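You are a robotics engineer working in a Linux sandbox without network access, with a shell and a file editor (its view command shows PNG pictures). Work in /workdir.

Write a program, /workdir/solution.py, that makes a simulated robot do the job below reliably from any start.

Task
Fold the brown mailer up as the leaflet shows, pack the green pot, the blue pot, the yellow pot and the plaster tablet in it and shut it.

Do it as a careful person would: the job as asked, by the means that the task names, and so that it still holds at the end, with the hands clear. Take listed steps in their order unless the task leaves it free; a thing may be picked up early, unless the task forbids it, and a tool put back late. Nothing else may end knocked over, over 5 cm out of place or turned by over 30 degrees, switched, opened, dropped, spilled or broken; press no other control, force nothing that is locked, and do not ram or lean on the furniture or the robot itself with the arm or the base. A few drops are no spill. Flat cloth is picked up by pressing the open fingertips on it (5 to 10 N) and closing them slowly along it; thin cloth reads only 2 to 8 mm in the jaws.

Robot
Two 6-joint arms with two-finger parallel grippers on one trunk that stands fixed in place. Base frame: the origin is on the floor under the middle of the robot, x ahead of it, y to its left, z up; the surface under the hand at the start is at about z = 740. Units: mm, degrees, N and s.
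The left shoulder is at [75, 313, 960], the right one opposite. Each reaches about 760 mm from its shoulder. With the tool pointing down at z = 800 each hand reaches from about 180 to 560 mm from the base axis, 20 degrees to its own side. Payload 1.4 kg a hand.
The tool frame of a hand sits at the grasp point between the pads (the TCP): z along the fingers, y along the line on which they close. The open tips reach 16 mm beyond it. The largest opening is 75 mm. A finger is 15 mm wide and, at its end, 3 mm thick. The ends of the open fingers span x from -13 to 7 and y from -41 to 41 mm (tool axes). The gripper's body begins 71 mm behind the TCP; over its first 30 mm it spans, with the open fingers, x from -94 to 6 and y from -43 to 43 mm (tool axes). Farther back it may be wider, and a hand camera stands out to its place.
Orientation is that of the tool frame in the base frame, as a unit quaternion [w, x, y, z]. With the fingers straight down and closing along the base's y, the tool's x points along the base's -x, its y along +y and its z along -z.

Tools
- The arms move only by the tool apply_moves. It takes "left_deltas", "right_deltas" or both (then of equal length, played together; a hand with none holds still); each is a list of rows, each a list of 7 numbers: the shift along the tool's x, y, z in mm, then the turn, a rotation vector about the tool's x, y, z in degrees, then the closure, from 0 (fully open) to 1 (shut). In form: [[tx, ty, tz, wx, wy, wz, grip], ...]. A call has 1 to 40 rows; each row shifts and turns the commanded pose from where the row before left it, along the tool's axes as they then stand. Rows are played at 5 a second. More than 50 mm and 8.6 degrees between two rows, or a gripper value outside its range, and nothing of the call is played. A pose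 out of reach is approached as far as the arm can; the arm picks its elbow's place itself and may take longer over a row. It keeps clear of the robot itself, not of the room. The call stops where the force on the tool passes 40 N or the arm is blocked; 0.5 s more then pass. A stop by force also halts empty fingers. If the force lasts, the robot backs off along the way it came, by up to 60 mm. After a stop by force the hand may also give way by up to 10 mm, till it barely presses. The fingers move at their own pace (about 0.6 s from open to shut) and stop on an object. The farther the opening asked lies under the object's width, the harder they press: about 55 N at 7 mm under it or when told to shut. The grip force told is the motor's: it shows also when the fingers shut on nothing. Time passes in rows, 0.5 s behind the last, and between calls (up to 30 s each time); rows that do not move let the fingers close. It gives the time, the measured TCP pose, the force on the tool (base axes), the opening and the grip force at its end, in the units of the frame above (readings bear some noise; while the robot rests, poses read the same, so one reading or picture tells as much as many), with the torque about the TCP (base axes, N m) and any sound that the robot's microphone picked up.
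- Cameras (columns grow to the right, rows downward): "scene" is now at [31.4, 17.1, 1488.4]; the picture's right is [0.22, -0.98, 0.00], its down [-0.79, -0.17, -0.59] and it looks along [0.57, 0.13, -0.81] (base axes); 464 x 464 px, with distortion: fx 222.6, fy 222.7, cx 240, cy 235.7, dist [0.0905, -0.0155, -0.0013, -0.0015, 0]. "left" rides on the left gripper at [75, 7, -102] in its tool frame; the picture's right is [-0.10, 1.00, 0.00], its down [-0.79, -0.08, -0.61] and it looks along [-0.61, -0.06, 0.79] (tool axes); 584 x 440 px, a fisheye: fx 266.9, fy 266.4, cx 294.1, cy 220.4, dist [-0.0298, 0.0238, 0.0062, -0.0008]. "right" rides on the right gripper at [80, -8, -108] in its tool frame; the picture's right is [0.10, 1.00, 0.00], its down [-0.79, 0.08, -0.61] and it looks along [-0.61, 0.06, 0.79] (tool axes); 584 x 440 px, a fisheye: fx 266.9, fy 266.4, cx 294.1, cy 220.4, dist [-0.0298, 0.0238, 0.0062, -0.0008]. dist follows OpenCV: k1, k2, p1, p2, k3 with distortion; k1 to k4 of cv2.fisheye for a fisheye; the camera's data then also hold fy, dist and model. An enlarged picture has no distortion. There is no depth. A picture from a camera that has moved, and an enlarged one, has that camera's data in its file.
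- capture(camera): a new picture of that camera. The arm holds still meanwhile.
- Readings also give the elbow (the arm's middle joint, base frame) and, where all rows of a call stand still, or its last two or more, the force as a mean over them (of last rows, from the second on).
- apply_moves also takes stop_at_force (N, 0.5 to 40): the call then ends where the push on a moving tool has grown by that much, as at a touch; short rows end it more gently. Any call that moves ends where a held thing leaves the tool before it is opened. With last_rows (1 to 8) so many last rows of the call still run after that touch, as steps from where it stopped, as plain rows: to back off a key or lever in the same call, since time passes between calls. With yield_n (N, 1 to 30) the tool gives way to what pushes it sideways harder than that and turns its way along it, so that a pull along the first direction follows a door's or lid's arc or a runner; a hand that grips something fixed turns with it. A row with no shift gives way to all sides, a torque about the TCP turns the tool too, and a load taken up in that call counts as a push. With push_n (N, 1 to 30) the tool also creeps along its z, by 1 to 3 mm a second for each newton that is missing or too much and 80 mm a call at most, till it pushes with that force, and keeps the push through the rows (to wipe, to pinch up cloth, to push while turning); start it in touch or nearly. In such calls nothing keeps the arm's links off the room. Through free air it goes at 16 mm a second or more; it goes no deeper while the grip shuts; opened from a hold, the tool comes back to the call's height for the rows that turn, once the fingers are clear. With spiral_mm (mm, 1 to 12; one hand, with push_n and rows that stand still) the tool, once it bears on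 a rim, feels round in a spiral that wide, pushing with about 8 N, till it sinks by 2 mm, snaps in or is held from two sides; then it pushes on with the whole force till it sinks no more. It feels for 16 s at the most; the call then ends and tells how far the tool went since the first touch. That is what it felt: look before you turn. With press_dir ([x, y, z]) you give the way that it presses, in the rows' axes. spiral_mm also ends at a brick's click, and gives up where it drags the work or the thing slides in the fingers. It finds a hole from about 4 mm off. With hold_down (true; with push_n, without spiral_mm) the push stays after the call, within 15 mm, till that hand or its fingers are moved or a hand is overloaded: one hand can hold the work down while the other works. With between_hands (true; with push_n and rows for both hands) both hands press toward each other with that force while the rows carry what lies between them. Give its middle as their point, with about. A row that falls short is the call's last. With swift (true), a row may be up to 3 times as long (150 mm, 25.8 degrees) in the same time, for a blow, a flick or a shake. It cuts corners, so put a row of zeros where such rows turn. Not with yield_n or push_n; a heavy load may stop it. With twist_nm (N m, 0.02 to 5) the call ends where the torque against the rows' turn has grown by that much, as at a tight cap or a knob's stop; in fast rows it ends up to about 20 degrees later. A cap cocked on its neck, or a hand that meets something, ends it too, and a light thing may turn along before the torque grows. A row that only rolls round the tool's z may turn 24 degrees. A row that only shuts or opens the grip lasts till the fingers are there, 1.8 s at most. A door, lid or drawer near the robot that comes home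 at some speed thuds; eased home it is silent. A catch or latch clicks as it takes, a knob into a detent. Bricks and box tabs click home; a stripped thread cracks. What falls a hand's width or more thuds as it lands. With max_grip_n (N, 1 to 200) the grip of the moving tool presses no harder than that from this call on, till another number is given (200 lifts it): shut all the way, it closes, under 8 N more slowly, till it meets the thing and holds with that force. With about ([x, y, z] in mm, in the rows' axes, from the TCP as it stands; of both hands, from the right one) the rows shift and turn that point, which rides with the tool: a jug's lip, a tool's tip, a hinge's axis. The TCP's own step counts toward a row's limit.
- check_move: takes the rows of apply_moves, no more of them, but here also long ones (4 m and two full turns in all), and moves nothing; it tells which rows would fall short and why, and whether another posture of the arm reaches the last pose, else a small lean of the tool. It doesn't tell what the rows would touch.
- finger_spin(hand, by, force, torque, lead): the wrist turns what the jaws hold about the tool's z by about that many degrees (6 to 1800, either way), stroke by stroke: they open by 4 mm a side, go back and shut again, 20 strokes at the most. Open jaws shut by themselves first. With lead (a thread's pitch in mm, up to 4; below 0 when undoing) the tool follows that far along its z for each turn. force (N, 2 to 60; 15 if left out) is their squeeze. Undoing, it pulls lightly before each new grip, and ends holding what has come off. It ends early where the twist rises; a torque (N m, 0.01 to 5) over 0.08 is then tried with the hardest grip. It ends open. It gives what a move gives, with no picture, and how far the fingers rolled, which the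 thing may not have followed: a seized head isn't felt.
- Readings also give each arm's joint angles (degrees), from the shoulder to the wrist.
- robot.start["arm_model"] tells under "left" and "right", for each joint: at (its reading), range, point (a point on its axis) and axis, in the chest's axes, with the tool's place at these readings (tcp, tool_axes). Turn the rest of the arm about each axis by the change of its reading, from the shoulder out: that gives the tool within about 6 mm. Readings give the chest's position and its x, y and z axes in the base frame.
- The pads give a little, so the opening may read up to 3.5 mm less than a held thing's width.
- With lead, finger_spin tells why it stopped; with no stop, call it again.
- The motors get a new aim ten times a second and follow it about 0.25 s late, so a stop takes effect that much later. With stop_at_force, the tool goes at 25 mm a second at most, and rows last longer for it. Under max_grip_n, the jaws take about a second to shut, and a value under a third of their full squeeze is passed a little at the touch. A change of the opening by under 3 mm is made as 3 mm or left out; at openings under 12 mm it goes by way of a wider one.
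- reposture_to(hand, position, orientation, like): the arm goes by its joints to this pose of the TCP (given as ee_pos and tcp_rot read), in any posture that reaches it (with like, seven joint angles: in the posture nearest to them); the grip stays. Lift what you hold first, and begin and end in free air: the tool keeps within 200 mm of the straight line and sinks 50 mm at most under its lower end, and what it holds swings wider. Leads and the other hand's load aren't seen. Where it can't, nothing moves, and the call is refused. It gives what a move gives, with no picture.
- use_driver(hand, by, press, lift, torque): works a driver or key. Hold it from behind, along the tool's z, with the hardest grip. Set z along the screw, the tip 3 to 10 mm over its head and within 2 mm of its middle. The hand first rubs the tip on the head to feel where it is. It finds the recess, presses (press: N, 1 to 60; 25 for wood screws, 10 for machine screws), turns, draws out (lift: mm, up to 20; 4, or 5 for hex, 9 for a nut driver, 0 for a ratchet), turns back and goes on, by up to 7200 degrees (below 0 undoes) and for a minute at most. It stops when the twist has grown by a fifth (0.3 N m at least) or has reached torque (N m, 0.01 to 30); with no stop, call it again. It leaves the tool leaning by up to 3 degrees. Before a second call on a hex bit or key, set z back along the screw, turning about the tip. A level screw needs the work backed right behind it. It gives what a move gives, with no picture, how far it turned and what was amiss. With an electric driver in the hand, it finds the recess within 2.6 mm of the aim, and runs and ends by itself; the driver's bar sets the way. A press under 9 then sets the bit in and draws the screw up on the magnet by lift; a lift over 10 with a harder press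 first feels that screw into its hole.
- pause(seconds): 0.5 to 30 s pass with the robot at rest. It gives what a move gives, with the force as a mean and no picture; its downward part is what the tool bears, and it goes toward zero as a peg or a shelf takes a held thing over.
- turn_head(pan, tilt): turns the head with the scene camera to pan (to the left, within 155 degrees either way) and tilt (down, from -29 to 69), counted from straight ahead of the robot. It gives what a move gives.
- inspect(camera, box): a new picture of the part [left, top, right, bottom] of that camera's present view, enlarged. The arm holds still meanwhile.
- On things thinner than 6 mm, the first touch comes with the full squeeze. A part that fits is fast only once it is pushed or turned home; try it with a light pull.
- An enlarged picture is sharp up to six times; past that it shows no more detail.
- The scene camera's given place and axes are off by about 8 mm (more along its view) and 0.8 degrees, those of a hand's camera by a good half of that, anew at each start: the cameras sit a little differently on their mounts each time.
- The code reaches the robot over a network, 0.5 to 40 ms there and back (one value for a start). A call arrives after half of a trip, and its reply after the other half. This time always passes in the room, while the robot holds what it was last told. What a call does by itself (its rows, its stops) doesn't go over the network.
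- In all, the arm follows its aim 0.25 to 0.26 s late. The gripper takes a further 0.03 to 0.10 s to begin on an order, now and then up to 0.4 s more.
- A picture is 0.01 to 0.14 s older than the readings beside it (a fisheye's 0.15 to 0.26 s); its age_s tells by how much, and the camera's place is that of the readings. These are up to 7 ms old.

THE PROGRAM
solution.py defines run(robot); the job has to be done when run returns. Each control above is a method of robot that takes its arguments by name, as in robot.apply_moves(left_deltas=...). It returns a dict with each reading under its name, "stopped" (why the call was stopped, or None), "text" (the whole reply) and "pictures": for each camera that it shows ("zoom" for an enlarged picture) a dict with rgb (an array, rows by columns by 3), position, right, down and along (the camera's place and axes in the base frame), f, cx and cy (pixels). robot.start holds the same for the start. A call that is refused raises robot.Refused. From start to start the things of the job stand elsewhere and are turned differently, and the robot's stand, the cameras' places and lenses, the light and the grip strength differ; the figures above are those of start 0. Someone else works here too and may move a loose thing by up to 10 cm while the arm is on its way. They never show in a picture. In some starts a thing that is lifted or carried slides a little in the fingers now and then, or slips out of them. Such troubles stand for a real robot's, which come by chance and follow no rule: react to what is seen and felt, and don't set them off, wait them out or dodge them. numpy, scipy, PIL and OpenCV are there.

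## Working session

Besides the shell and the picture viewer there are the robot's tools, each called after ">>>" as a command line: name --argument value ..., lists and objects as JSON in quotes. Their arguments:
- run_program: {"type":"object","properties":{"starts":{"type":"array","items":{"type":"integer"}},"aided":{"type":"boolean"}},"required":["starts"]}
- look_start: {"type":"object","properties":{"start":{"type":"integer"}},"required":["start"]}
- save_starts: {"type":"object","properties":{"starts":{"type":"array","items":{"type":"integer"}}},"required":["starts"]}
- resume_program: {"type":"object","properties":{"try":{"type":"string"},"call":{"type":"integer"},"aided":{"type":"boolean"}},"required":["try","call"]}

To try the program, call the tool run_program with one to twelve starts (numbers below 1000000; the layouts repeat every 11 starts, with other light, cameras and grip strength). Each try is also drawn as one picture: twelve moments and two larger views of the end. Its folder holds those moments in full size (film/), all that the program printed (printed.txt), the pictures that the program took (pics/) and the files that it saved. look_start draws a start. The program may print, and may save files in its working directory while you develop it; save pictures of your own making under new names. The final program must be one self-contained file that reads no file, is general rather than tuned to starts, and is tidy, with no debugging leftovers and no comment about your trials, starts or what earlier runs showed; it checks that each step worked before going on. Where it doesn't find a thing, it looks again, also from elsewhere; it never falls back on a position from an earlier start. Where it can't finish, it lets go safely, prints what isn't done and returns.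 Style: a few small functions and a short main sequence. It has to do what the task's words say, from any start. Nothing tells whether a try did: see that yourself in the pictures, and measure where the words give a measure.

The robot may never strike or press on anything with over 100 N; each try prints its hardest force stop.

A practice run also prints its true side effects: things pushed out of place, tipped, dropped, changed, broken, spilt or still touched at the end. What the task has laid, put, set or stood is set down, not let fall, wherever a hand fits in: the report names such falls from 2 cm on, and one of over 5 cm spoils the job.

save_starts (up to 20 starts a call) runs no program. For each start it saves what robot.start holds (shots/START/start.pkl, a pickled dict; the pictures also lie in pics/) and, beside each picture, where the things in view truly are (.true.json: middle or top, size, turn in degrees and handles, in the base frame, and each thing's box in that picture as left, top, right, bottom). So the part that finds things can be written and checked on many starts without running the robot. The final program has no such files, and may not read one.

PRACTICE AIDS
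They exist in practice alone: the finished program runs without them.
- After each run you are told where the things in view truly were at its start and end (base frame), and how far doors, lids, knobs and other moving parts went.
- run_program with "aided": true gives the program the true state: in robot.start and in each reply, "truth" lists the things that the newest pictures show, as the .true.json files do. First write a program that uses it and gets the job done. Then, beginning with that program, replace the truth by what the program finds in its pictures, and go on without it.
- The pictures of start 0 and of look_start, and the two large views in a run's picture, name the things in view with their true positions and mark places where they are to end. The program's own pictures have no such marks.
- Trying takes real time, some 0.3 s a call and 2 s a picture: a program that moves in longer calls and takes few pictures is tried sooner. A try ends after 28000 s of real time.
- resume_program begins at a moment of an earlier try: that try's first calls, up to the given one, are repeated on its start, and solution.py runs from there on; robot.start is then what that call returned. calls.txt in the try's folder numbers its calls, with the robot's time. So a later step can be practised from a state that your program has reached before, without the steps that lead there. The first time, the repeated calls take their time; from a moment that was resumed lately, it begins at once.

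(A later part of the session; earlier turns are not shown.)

```bash
cd /workdir; cat src/f_move.py src/g_lay.py
```

```text
from e_find import *

# ---------------------------------------------------------------- moving

class Trouble(Exception):
    """A step did not go as it should."""


def require(good, complaint):
    if not good:
        raise Trouble(complaint)


Aim = namedtuple('Aim', 'pose width tip force')
NONE = np.zeros(3)
OPEN = 75
SHOULDERS = 150, 880              # x and z of the front lower edge of the plate that bears the arms


def tool(z, x):
    """The tool's axes from the way the fingers point and the side that the camera is on."""
    x = unit(x - z * (x @ z))
    return np.array([x, np.cross(z, x), z]).T


def shifted(aim, shift):
    return aim._replace(pose=Pose(shift) @ aim.pose)


def fingertip(pose, width, finger):
    """The tip of the finger on a given side, or the middle between the two, in the tool's frame."""
    return vec(1, np.sign(pose[:, 1] @ finger) * width / 2, 16)


class Hand(Arm):
    """An arm in motion. Places on the mailer are written for the right hand; the left one mirrors them."""

    def __init__(self, rig, h):
        super().__init__(rig.reply, h)
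        self.rig, self.h, self.mirror = rig, h, vec(SIGN[h], 1, 1)
        self.aim, self.sense = None, np.zeros(6)
        self.restart()

    def restart(self):
        self.command, self.goal = reading_pose(self.rig.reply, self.h), self.joints()

    def joints(self):
        return vec(self.rig.reply[self.h + '_joint angles'])[JOINTS] + self.error

    def pose(self):
        return self.forward(self.joints())[0]

    def width(self):
        return self.rig.reply[self.h + '_grip_width']

    def at(self, p, Q, width, force=NONE, finger=NONE, frame=None):
        """The aim that puts the fingertips at a place of the mailer's frame and pushes there with a force."""
        frame = frame or self.rig.mailer.pose
        Q = frame.Q @ (self.mirror[:, None] * Q * (1, SIGN[self.h], 1))
        tip = fingertip(Q, width, frame.Q @ (self.mirror * finger))
        return Aim(Pose(frame(self.mirror * p) - Q @ tip, Q), width, tip, frame.Q @ (self.mirror * force))

    def tip(self, frame=None):
        """Where the fingertip of the last aim is, in the mailer's frame."""
        return self.mirror * (frame or self.rig.mailer.pose).inv()(self.pose()(self.aim.tip))

    def upright(self, p, lean, width):
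        """The aim over a place in the room, leaning away from the shoulder."""
        away = heading(bearing(p - self.points[0]))
        Q = tool(turn(np.cross(away, Z) * lean) @ -Z, -away)
        return Aim(Pose(p - Q @ (1, 0, 16), Q), width, vec(1, 0, 16), NONE)

    def lean_to_reach(self, p):
        return max(0, (np.linalg.norm((p - self.points[0])[:2]) - 455) / 4.4)

    def facing(self, aim):
        return vec(bearing(aim.pose.p - self.points[0]), 30, 90, 45, 90, 0)

    def reaches(self, aim, elbow=15):
        """Whether the aim is in reach, with some room to spare, the elbow bent and the hand clear of the shoulders."""
        q, miss = self.inverse(aim.pose, self.facing(aim))
        hand = hand_spheres(aim.pose, aim.width)
        gap = np.hypot(np.maximum(0, hand[:, 0] - SHOULDERS[0]), np.maximum(0, SHOULDERS[1] - hand[:, 2])) - hand[:, 3]
        return miss < 1 and q[2] > elbow and (np.abs(q[:, None] - self.limits) > 7).all() and gap.min() > 28

    def solve(self, near, aim, leeway=10):
        q, miss = self.inverse(aim.pose, near)
        require(miss < leeway, 'a place is out of reach')
        return q

    def target(self, aim, q):
        """The pose to command so that the soft joints come to rest at q, pushing as aimed."""
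        _, points, axes = self.forward(q)
        self.sense = np.where(np.abs(q - self.goal) > .15, np.sign(q - self.goal), self.sense)
        torque = np.cross(axes, aim.pose(aim.tip) - points) @ aim.force / 1000
        self.aim, self.goal = aim, q
        q = q - self.error + np.degrees(torque / SPRING) + FRICTION * self.sense
        return self.forward(np.clip(q, *(self.limits + (.7, -.7)).T))[0]

    def rows_to(self, pose, step):
        return int(max(np.linalg.norm(pose.p - self.command.p) / step, np.linalg.norm(pose.minus(self.command)[3:]) / 8)) + 1

    def rows(self, pose, width, n):
        Q, shift = self.command.Q, (pose.p - self.command.p) / n
        spin = rotvec(Q.T @ pose.Q) / n
        self.command = pose
        return [[*map(float, np.r_[shift @ Q @ turn(spin * i), spin, np.clip(1 - width / OPEN, 0, 1)])] for i in range(n)]

    def go(self, *aims, step=15, **options):
        """Through the aims, in straight lines."""
        self.rig.move({self: aims}, step, **options)

    def lag(self):
        """How far the fingertip is short of its aim."""
        return self.aim.pose(self.aim.tip) - self.pose()(self.aim.tip)

    def insist(self, *aims, beyond=NONE, step=12):
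        """Through the aims one by one, aiming as far beyond each as the soft arm was short of the last. Gives that shift."""
        for aim in aims:
            self.go(shifted(aim, beyond), step=step)
            beyond = .2 * beyond + .8 * self.lag()
            beyond *= min(1, 30 / np.linalg.norm(beyond))
        return beyond

    def swing(self, q, width):
        """Aims that lead to a posture with all joints turning evenly, but high enough to clear the mailer and the things."""
        postures, card, floor = np.linspace(self.goal, q, int(np.abs(q - self.goal).max() / 5.5) + 2), self.rig.mailer.points(), TABLE + 110
        poses = [self.forward(a)[0] for a in postures]
        for a, pose in zip(postures, poses):
            spheres = self.spheres(a, max(width, self.width()))
            for rise in range(0, 160, 20):
                if (cdist(spheres[:, :3] + rise * Z, card).min(1) > spheres[:, 3] + 18).all():
                    break
                floor = max(floor, pose.p[2] + rise + 20)
        return [Aim(Pose(max(0, floor - pose.p[2]) * Z) @ pose, width, vec(1, 0, 16), NONE) for pose in poses]

    def within_reach(self, aim):
        """The aim, with the wrist leaning towards the shoulder as far as it takes to reach it."""
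        tip = aim.pose(aim.tip)
        axis = np.cross(heading(bearing(tip - self.points[0])), Z)
        leaning = (aim._replace(pose=aim.pose.moved(np.r_[NONE, lean * axis], tip)) for lean in range(0, 31, 5))
        return next(filter(self.reaches, leaning), aim)

    def travel(self, aim):
        aim = self.within_reach(aim)
        self.go(*self.swing(self.solve(self.facing(aim), aim), aim.width), aim, step=48, leeway=150)

    def let_go(self, width, back=60, then=NONE):
        """Opens where it is, draws back along the fingers, and goes on by a shift in the mailer's frame."""
        pose, tip = Pose(self.pose().p, self.aim.pose.Q), self.aim.tip
        drawn = pose @ Pose((0, 0, -back))
        aims = [Aim(pose, self.aim.width, tip, NONE), *(Aim(p, width, tip, NONE) for p in (pose, pose, drawn))]
        away = self.within_reach(shifted(aims[-1], self.rig.mailer.pose.Q @ (self.mirror * then)))
        self.go(*aims, away, step=22, leeway=150, max_grip_n=200)

    def home(self):
        aim = self.upright(vec(290, -400 * SIGN[self.h], TABLE + 200), 0, OPEN)
        if np.abs(self.command.minus(aim.pose)).max() > 20:
            self.travel(aim)

    def withdraw(self):
        """Leaves whatever it touches and goes home, where the commanded pose is set anew."""
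        if self.aim:
            if self.pose().p[2] < TABLE + 205:
                self.let_go(min(OPEN, self.width() + 24), 80, 40 * Z)
            self.home()
            x, y, z, w = map(float, Rotation.from_matrix(self.command.Q).as_quat())
            self.rig.note(self.rig.robot.reposture_to(hand=self.h, position=self.command.p.tolist(), orientation=[w, x, y, z],
                                                      like=np.insert(self.goal, 2, 0).tolist()))


class Rig:
    """The robot, and what it knows of the mailer."""

    def __init__(self, robot):
        self.robot, self.reply, self.clicks = robot, robot.start, 0
        self.hands = {h: Hand(self, h) for h in (L, R)}
        self.head, self.lens = Pose(), robot.start['pictures']['scene']
        self.mailer, self.holder, self.load, self.table = Mailer(Pose()), None, None, None

    def note(self, reply):
        self.reply = reply
        self.clicks += 'click' in str(reply.get('heard'))

    def move(self, ways, step=15, slow=1, leeway=10, again=3, **options):
        """Takes one hand or both through their aims, by so many mm a row at most and so many rows an aim at least."""
        rows, ends = {hand.h + '_deltas': [] for hand in ways}, [0]
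        postures = [list(accumulate(aims, partial(hand.solve, leeway=leeway), initial=hand.goal))[1:] for hand, aims in ways.items()]
        for aims, qs in zip(zip(*ways.values()), zip(*postures)):
            poses = [hand.target(aim, q) for hand, aim, q in zip(ways, aims, qs)]
            n = max(slow, *(hand.rows_to(pose, step) for hand, pose in zip(ways, poses)))
            ends.append(ends[-1] + n)
            for hand, aim, pose in zip(ways, aims, poses):
                rows[hand.h + '_deltas'] += hand.rows(pose, aim.width, n)
        for i in range(0, ends[-1], 40):
            self.note(self.robot.apply_moves(**{k: r[i:i + 40] for k, r in rows.items()}, **options))
            stop = self.reply['stopped'] or any('out of reach' in k for k in self.reply) and 'the arms were in each other\'s way'
            if stop:
                for hand in ways:
                    hand.restart()
                # Springy card that gives way between wide jaws is taken for a thing that was lost.
                row = re.search(r'row (\d+).*left the tool', stop)
                require(row and again and not self.load and all(hand.aim.width > 10 or hand.width() > 5 for hand in ways), stop)
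                done = np.searchsorted(ends[1:], i + int(row[1]))
                return self.move({hand: aims[done:] for hand, aims in ways.items()}, step, slow, leeway, again - 1, **options)

    def wait(self, seconds):
        self.note(self.robot.pause(seconds=seconds))

    def view(self, picture, pose):
        spheres = np.vstack([hand.spheres(hand.joints(), hand.width()) for hand in self.hands.values()])
        return View(picture, pose, spheres[np.linalg.norm(spheres[:, :3] - pose.p, axis=1) > spheres[:, 3] + 8])

    def from_hand(self, hand):
        time.sleep(.3)
        picture = self.robot.capture(camera=hand.h)['pictures'][hand.h]
        hand.seen_from = hand.inverse(camera_pose(picture) @ hand.told_mount.inv(), hand.joints() - hand.error)[0]
        return self.view(picture, hand.forward(hand.seen_from + hand.error)[0] @ hand.mount)

    def from_head(self, points=None):
        """The scene camera's view, or the part of it that holds the points, enlarged."""
        if points is None:
            picture = self.lens = self.robot.capture(camera='scene')['pictures']['scene']
        else:
            size = np.array(self.lens['rgb'].shape[1::-1])
            uv = project(self.lens, camera_pose(self.lens) @ self.head, points)
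            half = np.clip((np.ptp(uv, axis=0) / size).max() / 2, 1 / 12, .5) * size
            middle = np.clip((uv.min(0) + uv.max(0)) / 2, half, size - half)
            picture = self.robot.inspect(camera='scene', box=[*map(float, np.r_[middle - half, middle + half])])['pictures']['zoom']
        return self.view(picture, camera_pose(picture) @ self.head)

    def look(self, hand=None, expect=None, doubt=None):
        """Finds the mailer anew. expect: hinges' likely angles; doubt: hinges' ranges to search."""
        mailer = self.mailer.folded(expect or {})
        corners = mailer.pose(np.vstack(mailer.solids()))
        views = [self.from_hand(hand)] if hand else []
        views.append(self.from_head(corners + 45 * unit(corners - corners.mean(0))))
        mailer, quality = settle(views, mailer, doubt or {})
        if quality < .5:
            yaw = bearing(mailer.pose.Q[:, 0])
            rough = find_mailer(self.from_head(), mailer, self.mailer.pose.p, 150, yaw + np.arange(-50, 51, 5))
            mailer, quality = max((mailer, quality), settle(views, rough, doubt or {}), key=lambda r: r[1])
        require(quality > .3, 'the mailer is not to be made out')
        self.mailer = mailer
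        return mailer.angles
from f_move import *

# ---------------------------------------------------------------- getting ready

SURVEY = [(19, 11, 113, 31, 83, -107), (62, 32, 97, 37, 130, -74), (12, 40, 83, 66, 47, 12), (6, 24, 107, 36, 43, 76), (39, 54, 48, 78, 88, 105)]
SQUARE = -90                      # the mailer's turn when its front faces the robot
FLAT = SQUARE - 15                # while its front edge is lifted
ASKEW = SQUARE + 58               # and while its back wall is creased
NOOKS = [[np.array([(-150, -54, 0), (-.7, -.7, 0)]) * (s, 1, 1), np.array(other) * (s, 1, 1)]      # pairs of (place, way out)
         for other in ([(150, 54, 0), (.7, .7, 0)], [(93, 194, 0), (.8, .6, 0)]) for s in (1, -1)]


def yaw_of(pose):
    return bearing(pose.Q[:, 0])


def sight_blank(rig, camera, view, blank):
    """A sighting of the flat blank by a camera whose errors are not yet known, if it is a good one."""
    best = []
    for start in (blank, find_mailer(view, blank, blank.pose.p, 120, yaw_of(blank.pose) + np.arange(-30, 31, 5))):
        model, info = fit([view], start, np.r_[20, 20, 20, 4, 4, 4, [.01] * len(HINGES)], (32, 26, 20, 14, 9, 6, 4, 3, 3))
        best.append((*support([view], model), model, info))
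    found, due, model, info = max(best, key=lambda b: b[0])
    at = view.pose if camera == 'scene' else rig.hands[camera].seen_from
    return [sighting(camera, at, view, model, info)] if found > max(60, .7 * due) else []


def find_blank(rig):
    view = rig.from_head()
    rig.mailer = find_mailer(view, Mailer(Pose()), vec(470, 30, 0), 260, range(0, 360, 5))
    return sight_blank(rig, 'scene', rig.from_head(grid(rig.mailer.pose(MIDDLE), 260, 260).reshape(-1, 3)), rig.mailer)


def survey(rig):
    """Looks at the flat blank from many sides, to learn where cameras and fingers truly are."""
    rig.note(rig.robot.turn_head(pan=0, tilt=60))
    for hand in rig.hands.values():
        hand.home()
    sightings = find_blank(rig)
    require(sightings, 'the flat mailer is not to be seen')
    for h, hand in rig.hands.items():
        seen = []
        for q in SURVEY:
            hand.go(*hand.swing(vec(q), OPEN), step=48)
            view = rig.from_hand(hand)
            seen += sight_blank(rig, h, view, rig.mailer)
            fingers, info = fit([view], Fingers(view.pose @ hand.mount.inv(), OPEN), vec(15, 15, 15, 1.5, 1.5, 1.5), (12, 9, 6, 4, 3, 2, 1.5, 1.5))
            if support([view], fingers, 1)[0] > 42:
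                sightings.append(sighting(h, hand.seen_from, view, fingers, info))
        hand.home()
        require(len(seen) > 2, 'the hand\'s camera does not show the mailer')
        sightings += seen
    before = rig.mailer.pose
    sightings += find_blank(rig)
    require(np.linalg.norm(rig.mailer.pose.p - before.p) < 12, 'the mailer was moved')
    place, rig.head, _ = calibrate(rig.hands, before, sightings)
    rig.mailer = Mailer(place)
    for hand in rig.hands.values():
        hand.goal = hand.joints()
    rig.table = find_table(rig.from_head(), rig.mailer)


def search(rig, names):
    """Where things are: as the head sees them, with the hands out of the way, or else as a hand sees them from above."""
    found = {}

    def scan(view, middle):
        for name in names:
            seen = find_thing(view, name, middle, 250)
            found[name] = max(found.get(name, seen), seen, key=lambda s: s[0])
        return min(score for score, _ in found.values()) > .56

    for hand in rig.hands.values():
        if not (rig.holder and rig.holder.hand is hand):
            hand.home()
    middles = [vec(rig.table.front + 190, y, TABLE) for y in (rig.table.left - 210, rig.table.left - 580)]
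    good = [scan(rig.from_head(grid(middle, 230, 230).reshape(-1, 3)), middle) for middle in middles][-1]
    for hand in rig.hands.values():
        for y in (-330, -120):
            if not good and not rig.holder:
                hand.travel(hand.upright(vec(400, y * SIGN[hand.h], TABLE + 260), 10, OPEN))
                good = scan(rig.from_hand(hand), vec(480, y * SIGN[hand.h], 0))
                hand.home()
    for name, (score, _) in found.items():
        require(score > .45, f'the {name} is not to be seen')
    return {name: pose for name, (_, pose) in found.items()}


Grasp = namedtuple('Grasp', 'hand lean twist')
Load = namedtuple('Load', 'hand held place yaw')      # a thing in a hand, and where it came from


def grasp_aim(grasp, name, thing, height):
    """The aim that has the pads at the middle of a thing; without a twist, the tablet is taken by its ends."""
    aim = grasp.hand.upright(thing.p, grasp.lean, OPEN)
    Q = turn(0, 0, wrap(grasp.twist + (name == TABLET) * (yaw_of(thing) - bearing(aim.pose.Q[:, 1])), 180)) @ aim.pose.Q
    return aim._replace(pose=Pose(thing.p + (height + THINGS[name].grip) * Z - Q @ (-3, 0, 4), Q))


def choose_grasp(rig, name, thing):
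    hand = min(rig.hands.values(), key=lambda hand: np.linalg.norm(thing.p - hand.points[0]))
    for lean, twist in product((19, 25, 12, 31, 37, 43, 49, 55), (0, 90) if name == TABLET else (0, 45, -45, 80, -80)):
        if all(hand.reaches(grasp_aim(Grasp(hand, lean, twist), name, thing, z)) for z in (0, 60, 120)):
            return Grasp(hand, lean, twist)
    raise Trouble(f'the {name} is out of reach')


def easy(grasp):
    return grasp.lean < 28


def pick(rig, name, thing):
    """Takes a thing up; gives the hand and the thing's pose in it."""
    grasp, height = choose_grasp(rig, name, thing), 120
    hand = grasp.hand
    hand.travel(grasp_aim(grasp, name, thing, height))
    for _ in range(6):
        before, (score, thing) = thing, find_thing(rig.from_hand(hand), name, thing.p, 130)
        require(score > .45, f'the {name} is not where it was')
        stayed = np.linalg.norm(thing.p - before.p) < (9 if height < 120 else 25)
        if stayed and height < 120:
            break
        height, grasp = 45 if stayed else 120, grasp if stayed else choose_grasp(rig, name, thing)
        require(grasp.hand is hand, f'the {name} was moved')
        hand.go(grasp_aim(grasp, name, thing, height), step=35)
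    hand.go(*(grasp_aim(grasp, name, thing, z) for z in (40, 18, 0)), step=12)
    hand.go(hand.aim._replace(width=0), max_grip_n=30)
    if abs(hand.width() - (32 if grasp.twist == 90 else THINGS[name].width)) > 10:
        hand.let_go(OPEN, 0, 110 * Z)
        raise Trouble(f'the {name} is not in the hand')
    held = hand.pose().inv() @ thing
    held.p[1] -= (held.p + held.Q[:, 2] * 18)[1]
    rig.load = Load(hand, held, thing.p, bearing(hand.aim.pose.Q[:, 1]))
    return hand, held


def carrying(hand, held, p, yaw):
    """The aim that has a held thing upright with its foot at p and the jaws' line at a bearing."""
    Q = turn(0, 0, yaw - bearing(held.Q[1])) @ held.Q.T
    return Aim(Pose(p - Q @ held.p, Q), 0, vec(1, 0, 16), NONE)


def carry(hand, held, place, yaw, height=40):
    """Lifts a held thing and brings it over a place, turning the jaws' line to a bearing."""
    foot, start = (hand.aim.pose @ held).p * (1, 1, 0) + place * Z, bearing(hand.aim.pose.Q[:, 1])
    hand.go(*(carrying(hand, held, foot + (place - foot) * t + height * Z, start + wrap(yaw - start) * t) for t in np.linspace(0, 1, 5)), step=30)
    require(hand.width() > 20, 'a thing slipped out')


def set_down(rig, hand, held, place, yaw):
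    hand.go(*(carrying(hand, held, place + z * Z, yaw) for z in (40, 12, 5, -1)), step=7)
    rig.load = None
    hand.let_go(hand.width() + 22, 0, 90 * Z)


def park(rig, name, thing, place):
    hand, held = pick(rig, name, thing)
    yaw = bearing(hand.upright(place, 0, 0).pose.Q[:, 1])
    carry(hand, held, place, yaw)
    set_down(rig, hand, held, place, yaw)


def work_places(rig):
    """Where the flat blank is to lie, where the tray is folded, and where it is packed and shut."""
    front, y = rig.table.front, np.clip(rig.table.left - 370, -45, 25)
    far = max(0, front - 282)
    return [on_table(400 + far, max(y, 0) + 15 + far / 5, FLAT), *(on_table(max(x, front + 52), y, SQUARE) for x in (400, 388))]


def between(a, b, t):
    """The blank part of the way from one place to another, turning about its middle."""
    yaw = yaw_of(a) + wrap(yaw_of(b) - yaw_of(a)) * t
    return on_table(*(a(MIDDLE) * (1 - t) + b(MIDDLE) * t - turn(0, 0, yaw) @ MIDDLE)[:2], yaw)


def through(*stops):
    return [stops[0]] + [between(a, b, t) for a, b in zip(stops, stops[1:]) for t in np.linspace(0, 1, 7)[1:]]


def route(rig):
    """The places that the flat blank is slid through. A big turn is made near the table's front, with no panel quite over its edge."""
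    here, goal = rig.mailer.pose, work_places(rig)[0]
    spin, stops = wrap(FLAT - yaw_of(here)), [here]
    for yaw in np.linspace(FLAT - spin, FLAT, int(abs(spin) / 30) + 1)[:-1] if abs(spin) > 45 else ():
        near = min(max(P @ turn(0, 0, yaw + d)[0] for P in outline - MIDDLE) for outline in OUTLINES for d in (-15, 0, 15))
        stops.append(on_table(*((max(395, rig.table.front + 15 - near), goal.p[1], 0) - turn(0, 0, yaw) @ MIDDLE)[:2], yaw))
    return through(*stops, goal)


def room_needed(rig):
    """For the points of the table: how far each is from where the mailer and the hands will sweep."""
    flat, work, _ = work_places(rig)
    shapes = [place(s) for place in route(rig) + through(flat, on_table(*work.p[:2], ASKEW), work) for s in OUTLINES]
    shapes += [work([(-u, -70, 0), (u, -70, 0), (u, v, 0), (-u, v, 0)]) for u, v in ((255, 45), (170, 260))]
    clear = np.ones(rig.table.room.shape, np.uint8)
    for shape in shapes:
        cv2.fillPoly(clear, [np.int32((shape - rig.table.points[0, 0])[:, :2] / 2.5)], 0)
    return cv2.distanceTransform(clear, cv2.DIST_L2, 5) * 2.5


def set_aside(rig, name, things, apart):
    """Moves a thing to the nearest place that is free, in easy reach and apart from the work."""
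    points, table = rig.table.points, rig.table
    reach = np.min([np.linalg.norm((points - hand.points[0])[..., :2], axis=2) for hand in rig.hands.values()], 0)
    gaps = {n: np.linalg.norm(points - thing.p, axis=2) for n, thing in things.items()}
    others = np.min([gaps[n] for n in things if n != name] + [0 * reach + 99], 0)
    room = np.where(gaps[name] < 60, np.minimum(table.left - points[..., 1], points[..., 0] - table.front), table.room)
    lack = sum(np.maximum(0, a) for a in (48 - apart, 35 - room, 78 - others, reach - 470, 335 - points[..., 0]))
    cost = 30 * lack + .3 * gaps[name] - np.minimum(apart, 75) - np.minimum(room, 70) + 9e3 * (points[..., 1] * things[name].p[1] < 0)
    park(rig, name, things[name], points.reshape(-1, 3)[cost.argmin()])


def clear_table(rig):
    """Sets the things that are in the way, or hard to take, to the side."""
    for _ in range(9):
        things = search(rig, THINGS)
        rig.table = find_table(rig.from_head(), rig.mailer)
        apart = room_needed(rig)
        awkward = [name for name, thing in things.items() if not easy(choose_grasp(rig, name, thing))
                   or apart.flat[np.linalg.norm(rig.table.points - thing.p, axis=2).argmin()] < 32]
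        if not awkward:
            return
        set_aside(rig, min(awkward, key=lambda name: things[name].p[0]), things, apart)
    raise Trouble('there is no room on the table')


def slide(rig, way):
    """Slides the flat blank along a way, as far as the arms can, between two fingertips set into opposite nooks of its outline."""
    def over(hand, p):
        return hand.upright(p, hand.lean_to_reach(p) + 4, 0)

    def followed(pair):
        for i, place in enumerate(way):
            P = place(np.array(pair)[:, 0])
            skew = abs(wrap(bearing(P[0] - P[1]) - 90))
            if (skew > 60 or P[:, 0].min() < rig.table.front + 20 or P[:, 1].max() > rig.table.left - 25
                    or not all(hand.reaches(over(hand, p)) for hand, p in zip(hands, P))):
                return i, 0
        return len(way), -skew

    def aims(*stops):
        return {hand: [over(hand, place(nook + gap * out + z * Z)) for place, gap, z in stops] for hand, (nook, out) in zip(hands, pair)}

    def lag(hand):
        return np.linalg.norm(hand.lag()[:2])

    def skimming(hand, aim):
        """Just in touch with the table; a tip that lags has dug in and is eased up."""
        return [shifted(aim, (hand.tip()[2] - 3 + np.clip(.5 * lag(hand) - 7, 0, 12)) * Z)]

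    hands = list(rig.hands.values())
    pair = max((pair[::k] for pair in NOOKS for k in (1, -1)), key=followed)
    first, *way = way[:max(1, followed(pair)[0])]
    require(way, 'the mailer lies out of reach')
    for hand, (aim,) in aims((first, 16, 55)).items():
        hand.travel(aim)
    rig.move(aims(*[(first, 16, z) for z in (35, 22, 14, 9, 5, 1, -3)]), 25)
    for place in [first, *way[(len(way) - 1) % 2::2]]:
        rig.move({hand: skimming(hand, aim) for hand, (aim,) in aims((place, -5, 0)).items()}, 12)
        if max(map(lag, hands)) > 45:
            break
    rig.mailer = Mailer(place, rig.mailer.angles)
    rig.move({hand: [shifted(hand.aim, z * Z - hand.lag()) for z in (5, 14, 55)] for hand in hands}, 25)


def lay_square(rig):
    """Brings the flat blank in front of the robot, with its lid at the far side."""
    for _ in range(12):
        rig.look()
        way = route(rig)
        off = way[0].minus(way[-1])
        if max(-14, rig.table.front + 108 - way[-1].p[0]) < off[0] < 14 and -15 < off[1] < 30 and abs(off[5]) < 6:
            return
        slide(rig, way)
    raise Trouble('the mailer does not slide')
```

```bash
cd /workdir; cat src/h_fold.py
```

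```text
from g_lay import *

# ---------------------------------------------------------------- folding the tray

def slope(angle):
    """The way along a panel that rises towards the front at an angle."""
    return turn(-angle, 0, 0) @ -Y


def wall_point(u, pitch, angle, r):
    """A place r up the front wall, which stands at an angle to the table while the base is pitched up about its back edge."""
    return vec(u, 49, 1.5) + 98.2 * slope(pitch) + r * slope(angle)


def wall_tool(angle, lean):
    return turn(90 - angle, 0, 0) @ turn(0, lean, 0) @ tool(-Z, X)


def side_tool(lean, aside):
    return turn(0, lean, 0) @ turn(aside, 0, 0) @ tool(-Z, -Y)


def end_tool(lean, spin):
    return turn(0, 0, spin) @ turn(0, lean, 0) @ tool(-Z, -X)


class Holder:
    """A hand that pinches the front wall."""

    def __init__(self, hand, lean, angle=85):
        self.hand, self.lean, self.frame = hand, lean, hand.rig.mailer.pose
        self.u, v, z = hand.tip()
        self.r = z - 1.5
        self.shift = (v - wall_point(0, 0, angle, self.r)[1]) * Y

    def at(self, pitch, angle, press=10, frame=None):
        p = wall_point(self.u, pitch, angle, self.r) + self.shift
        return self.hand.at(p, wall_tool(angle, self.lean), 0, -press * Z, frame=frame or self.frame)

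    def go(self, *stops, step=15):
        self.hand.go(*(self.at(*stop) for stop in stops), step=step)
        require(self.hand.width() > 1, 'the front wall slipped out')


def release(rig, angle=65):
    """The holder lets the front wall down to an angle and leaves it."""
    holder, rig.holder = rig.holder, None
    if holder:
        holder.hand.go(holder.at(0, angle, 0))
        holder.hand.let_go(30, 75, vec(90, 0, 40))
        rig.mailer.angles['front'] = min(rig.mailer.angles['front'], angle)
        holder.hand.home()


def hold_front(rig, hand, lean, u=55):
    """Has the hand hold the creased front wall upright."""
    def at(angle, r, width, press=0, shift=NONE):
        return hand.at(wall_point(u, 0, angle, r) + shift, wall_tool(max(angle, 62), lean), width, -press * Z)

    if rig.holder and rig.holder.hand is hand:
        return
    release(rig)
    angle = np.clip(rig.look(doubt={'front': (10, 90)})['front'], 30, 88)
    hand.travel(at(angle, 70, 36, shift=vec(20, 0, 55)))
    angle = np.clip(rig.look(hand)['front'], 30, 88)
    steep = max(angle, 68)
    hand.go(at(angle, 62, 36, shift=vec(8, 0, 25)), at(angle, 52, 36, shift=8 * Z), at(angle, 36, 36), *(at(steep, 22, w) for w in (26, 15, 7, 0, 0)), step=13)
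    require(1 < hand.width() < 5, 'the front wall is not in the hand')
    hand.go(*(at(a, 22, 0, 8) for a in np.linspace(steep, 85, 4)), step=10)
    rig.look(expect={'front': 85})
    rig.holder = Holder(hand, lean)


def get_under(rig, u, push):
    """A fingertip of the left hand pushes on the front edge, lifts it by friction and rolls under it. Tells whether it did."""
    hand = rig.hands[L]

    def finger(p, angle=76, lean=-8, spin=15, force=NONE):
        return hand.at(p, turn(0, 0, -spin) @ wall_tool(angle, lean), 64, force, finger=-Y - Z)

    hand.travel(finger((u, -116, 45)))
    rig.look(hand)
    hand.go(*(finger((u, -111, z), force=f * -Z) for z, f in ((10, 0), (6, 0), (2, 0), (-1, 3))))
    z = hand.tip()[2]
    hand.go(finger((u, -100, z), force=(0, 0, -3)), finger((u, -100, z), force=(0, push, -3)), step=8)
    touch = vec(0, hand.tip()[1] + 100, z)
    for stops in (((0,), (1,), (2,), (3,), (4, 76, 0)), ((5, 76, 15), (5, 76, 30)), ((6, 66, 30, 5), (8, 56, 30, 0), (11, 52, 30, 0))):
        if hand.tip()[1] < -86:
            hand.go(*(finger(wall_point(u, a, a, 51) - 1.5 * slope(a + 90) + touch, *how, force=(.5 + a / 60) * slope(a + 90) - push * slope(a))
                      for a, *how in stops), step=4, slow=2)
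    if hand.tip()[1] < -78:
        return True
    hand.go(shifted(hand.aim, 25 * Z)._replace(force=NONE))
    return False


def lift_front(rig):
    """The right hand holds the back wall down while the left one gets under the front edge and pinches it."""
    left, right, u = rig.hands[L], rig.hands[R], 42

    def press(z, force=0, spin=-55, u=42):
        return right.at((u, 88, z), turn(tilt, 0, 0) @ turn(0, 0, 10) @ turn(0, 25 + tilt * .7, 0) @ tool(-Z, heading(spin)), 0, (0, 0, -force))

    for tilt in range(0, 41, 4):
        if right.reaches(press(3), 50):
            break
    right.travel(press(70))
    right.go(press(12), press(7), press(3), press(3, 22), step=25)
    pinched = any(get_under(rig, u, push) for push in (7, 7, 6, 6.5))
    if pinched:
        right.go(press(3, 16, -25), step=25)
        left.go(*(left.at(wall_point(u, a, a, r) - 1.5 * slope(a + 90), wall_tool(50, 30), w, (.5 + a / 60) * slope(a + 90) - push * slope(a), -Y - Z)
                  for a, r, w, push in ((15, 51, 64, 6), (20, 50, 58, 6), (28, 46, 50, 5), (36, 36, 42, 3), (44, 26, 34, 1), (50, 20, 30, 0))), step=8)
        left.go(*(left.at(wall_point(u, 50, 50, 20), wall_tool(50, 30), w, 1.5 * slope(140)) for w in (19, 7, 0, 0)))
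        pinched = 1 < left.width() < 5
    right.go(press(5, 0, -25), press(60, 0, -25, 60), press(120, 0, -25, 220), step=30)
    right.home()
    require(pinched, 'the front edge did not come up')
    rig.holder = Holder(left, 30)
    rig.holder.u, rig.holder.r, rig.holder.shift = u, 20, NONE


def crease_back(rig, pitch):
    """The holder lifts the blank, lowers it on to its far end and turns the base over on to the back wall; then sets it down."""
    holder, work = rig.holder, work_places(rig)[1]
    start, bent = holder.frame, rig.mailer.angles['front'] * .5

    def at(frame, pitch, angle, rise=0, press=0, back=0):
        return holder.at(pitch, angle, press, frame @ Pose((0, -back, rise)))

    def turned(t):
        return on_table(*work.p[:2], SQUARE + (ASKEW - SQUARE) * t)

    askew = turned(1)
    way = [at(between(start, askew @ Pose((0, -25, 0)), t), pitch + (85 - pitch) * t, 55 + (30 + bent) * t, 8 + 120 * t) for t in np.linspace(0, 1, 8)]
    way += [at(askew, 85 + 15 * t, 85 + 15 * t + bent, 128 * (1 - t), 0, 25 * (1 - t)) for t in np.linspace(.2, 1, 5)]
    holder.hand.go(*way, step=20)
    holder.hand.go(*(at(askew, a, min(a + bent, 156), 0, 6) for a in range(100, 141, 10)), at(askew, 147, 156, press=7))
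    rig.wait(5)
    way = [at(askew, a, a, rise) for a, rise in ((135, 5), (120, 15), (105, 20), (90, 20), (75, 20))]
    way += [at(turned(1 - t), 70 - 50 * t, 75 + 15 * t, 12) for t in np.linspace(0, 1, 8)]
    holder.hand.go(*way, at(work, 8, 90, 5), step=20)
    holder.frame = work
    holder.go((0, 85, 8), step=8)
    rig.mailer = Mailer(work, rig.mailer.angles)
    rig.look(expect={'front': 85, 'back': 75}, doubt={'back': (0, 100)})
    rig.holder = Holder(holder.hand, holder.lean)


def raise_walls(rig):
    """Leaflet 2: the front and back walls."""
    angles = rig.look()
    if angles['front'] < 20:
        rig.holder = None
        lay_square(rig)
        lift_front(rig)
        crease_back(rig, 50)
    if rig.mailer.angles['back'] < 66:
        hold_front(rig, rig.hands[L], 30, 40)
        crease_back(rig, 0)
    require(rig.mailer.angles['back'] > 62, 'the back wall does not stay up')


def fold_ear(rig, hand, wall):
    name, side = f'{hand.h} {wall} ear', -1 if wall == 'front' else 1
    flip, Q = vec(1, -side, 1), end_tool(33, 10 * (side < 0))

    def at(angle, r=32, gap=3, push=0, shift=NONE):
        hinge = vec(99.7, side * (49 + 18.5 / np.tan(np.radians(rig.mailer.angles[wall]))), 20)
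        return hand.at(hinge + flip * (r * heading(angle) - gap * heading(angle + 90)) + shift, Q, 0, flip * push * heading(angle + 90))

    hand.travel(at(-45, 40, shift=vec(45, 0, 60)))
    rig.look(hand)
    hand.go(at(-45, 40, shift=vec(45, 0, 35)), at(-45, 40, shift=vec(45, 0, 10)), at(-45, 40), step=20)
    hand.go(at(-20, 36), *(at(a, min(32, 38 - a / 14), push=1.5) for a in (0, 15, 30, 45, 60, 75, 90, 110, 130, 150)), at(165, 26, 0, 2), step=10)
    rig.wait(3)
    hand.go(*(at(a, 30, 8) for a in (115, 90, 60)), at(50, 30, 10, shift=vec(35, 0, 25)), at(50, 30, 10, shift=vec(70, 0, 50)), step=20)
    require(rig.look(hand, {name: 95}, {name: (0, 130)})[name] > 75, f'the {name} does not stay in')


def fold_ears(rig, h):
    """Leaflet 3, on one side."""
    for wall in ('front', 'back'):
        if rig.mailer.angles[f'{h} {wall} ear'] < 75:
            hold_front(rig, rig.hands[OTHER[h]], 30 if h == R else 15, 40 if h == R else 55)
            fold_ear(rig, rig.hands[h], wall)


def side_aim(hand, u, z, lean, width, press=0, v=-12, aside=25):
    """Jaws across the side wall; the place is that of the upper, inner finger."""
    return hand.at((u, v, z), side_tool(lean, aside), width, -press * Z, finger=Z - X)


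def crease_side(rig):
    """The holder pitches the base so that the right hand gets under the side flap and can crease it."""
    hand, name = rig.hands[R], 'right outer'
    if rig.mailer.angles[name] > 25:
        return

    def way(*stops):
        return [side_aim(hand, u, z, 45, 0, v=-20, aside=15) for u, z in stops]

    hold_front(rig, rig.hands[L], 30, 40)
    hand.travel(*way((265, 60)))
    rig.look(hand)
    rig.holder.go((10, 88, 0), (20, 88, 0), (30, 88, 0))
    hand.go(*way((228, 12), (196, 10), (190, 28)), step=10)
    rig.holder.go((15, 82, 0), (5, 75, 0), (0, 75, 10))
    hand.go(*way((178, 48), (160, 68), (135, 82), (110, 86), (95, 84)), step=10)
    rig.wait(2)
    hand.go(*way((125, 82), (160, 66), (195, 45), (245, 55)))
    require(rig.look(hand, {name: 42, 'front': 75}, {name: (0, 70)})[name] > 25, 'the right side wall does not stay up')


def bear_on_ears(rig):
    """The left hand's fingers press on the left ears, which stands the front and back walls up; the holder leaves."""
    hand = rig.hands[L]

    def at(z, width, press=0, aside=.3):
        return hand.at((76, 2, z), end_tool(40, 4), width, (0, aside * press, -press))

    hold_front(rig, rig.hands[R], 15)
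    rig.holder.go((0, 80))
    hand.travel(at(100, 44))
    rig.look(hand, {'front': 80})
    hand.go(at(85, 44), at(70, 44), at(58, 44), at(54, 44), at(50, 44), at(46, 44, 4))
    rig.move({hand: [at(43, 36, 6), at(40, 28, 8), at(37, 20, 12), at(36, 14, 12)],
              rig.holder.hand: [rig.holder.at(0, a, 5) for a in (85, 90, 94, 94)]}, 6)
    hand.go(at(36, 14, 12, 0))
    release(rig, 92)
    hand.go(at(36, 14, 6, 0), at(36, 19, 6, 0), at(36, 19, 6, 0))


def roll_side(rig, hand):
    """Leaflet 4 and 5 on one side: up with the wall, over the ears, and down till its tab clicks. The hand keeps its pinch."""
    def way(*stops):
        return [side_aim(hand, *stop) for stop in stops]

    clicks, h = rig.clicks, hand.h
    hand.go(*way((185, 42, 45, 0), (172, 57, 45, 15), (163, 66, 45, 35), (154, 72, 45, 58), (134, 80, 45, 58), (114, 82, 45, 58), (96, 78, 45, 62)), step=10)
    hand.go(*way((82, 73, 45, 66), (70, 66, 45, 66), (66, 50, 32, 62), (69, 36, 20, 54), (75, 23, 10, 44), (81, 14, 5, 34, 2), (86, 13, 5, 24, 2)), step=8)
    hand.go(*way(*[(98, 13, 3, 0)] * 8), step=8, max_grip_n=25)
    for lean in (-6, -15, -20):
        if rig.clicks == clicks:
            hand.go(*way(*[(99, 13, lean, 0, 10)] * 2), step=8)
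    hand.go(*way(*[(99, 13, 0, 0)] * 2))
    require(rig.clicks > clicks, f'the {h} tab did not click')
    rig.mailer.angles.update({f'{h} outer': 90, f'{h} top': 82, f'{h} inner': 98, f'{h} front ear': 90, f'{h} back ear': 90, 'front': 88, 'back': 87})


def roll_right(rig):
    hand = rig.hands[R]
    bear_on_ears(rig)
    hand.travel(side_aim(hand, 235, 55, 45, 0))
    rig.look(hand, {'front': 88, 'back': 87})
    roll_side(rig, hand)
    rig.hands[L].let_go(35, 0, vec(0, 0, 80))


def roll_left(rig):
    """The right hand tips the tray by its finished wall so that the left one gets under the other flap."""
    left, right = rig.hands[L], rig.hands[R]
    if right.width() > 15:
        right.travel(side_aim(right, 81, 100, 5, 36))
        rig.look(right)
        right.go(*(side_aim(right, u, z, 5, w) for u, z, w in ((81, 70, 36), (81, 16, 36), (86, 14, 24), (93, 13, 12), *[(99, 13, 0)] * 4)), step=10)
        require(5 < right.width() < 12, 'the right wall is not in the hand')
    left.travel(side_aim(left, 260, 60, 45, 0))
    rig.look(left)
    grip, foot = shifted(right.aim, -right.lag() * (1, 1, 0)), rig.mailer.pose((104, 0, 0))

    def tipped(angle, press=0):
        return grip._replace(pose=grip.pose.moved(np.r_[NONE, angle * rig.mailer.pose.Q[:, 1]], foot), force=-press * Z)

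    right.go(tipped(5), tipped(11))
    left.go(*(side_aim(left, u, z, 45, 0) for u, z in ((228, 14), (194, 12), (190, 30))), step=10)
    right.go(tipped(4), tipped(0, 10))
    rig.look()
    roll_side(rig, left)
    for hand in (left, right):
        hand.let_go(26, 0, vec(0, 0, 85))
```

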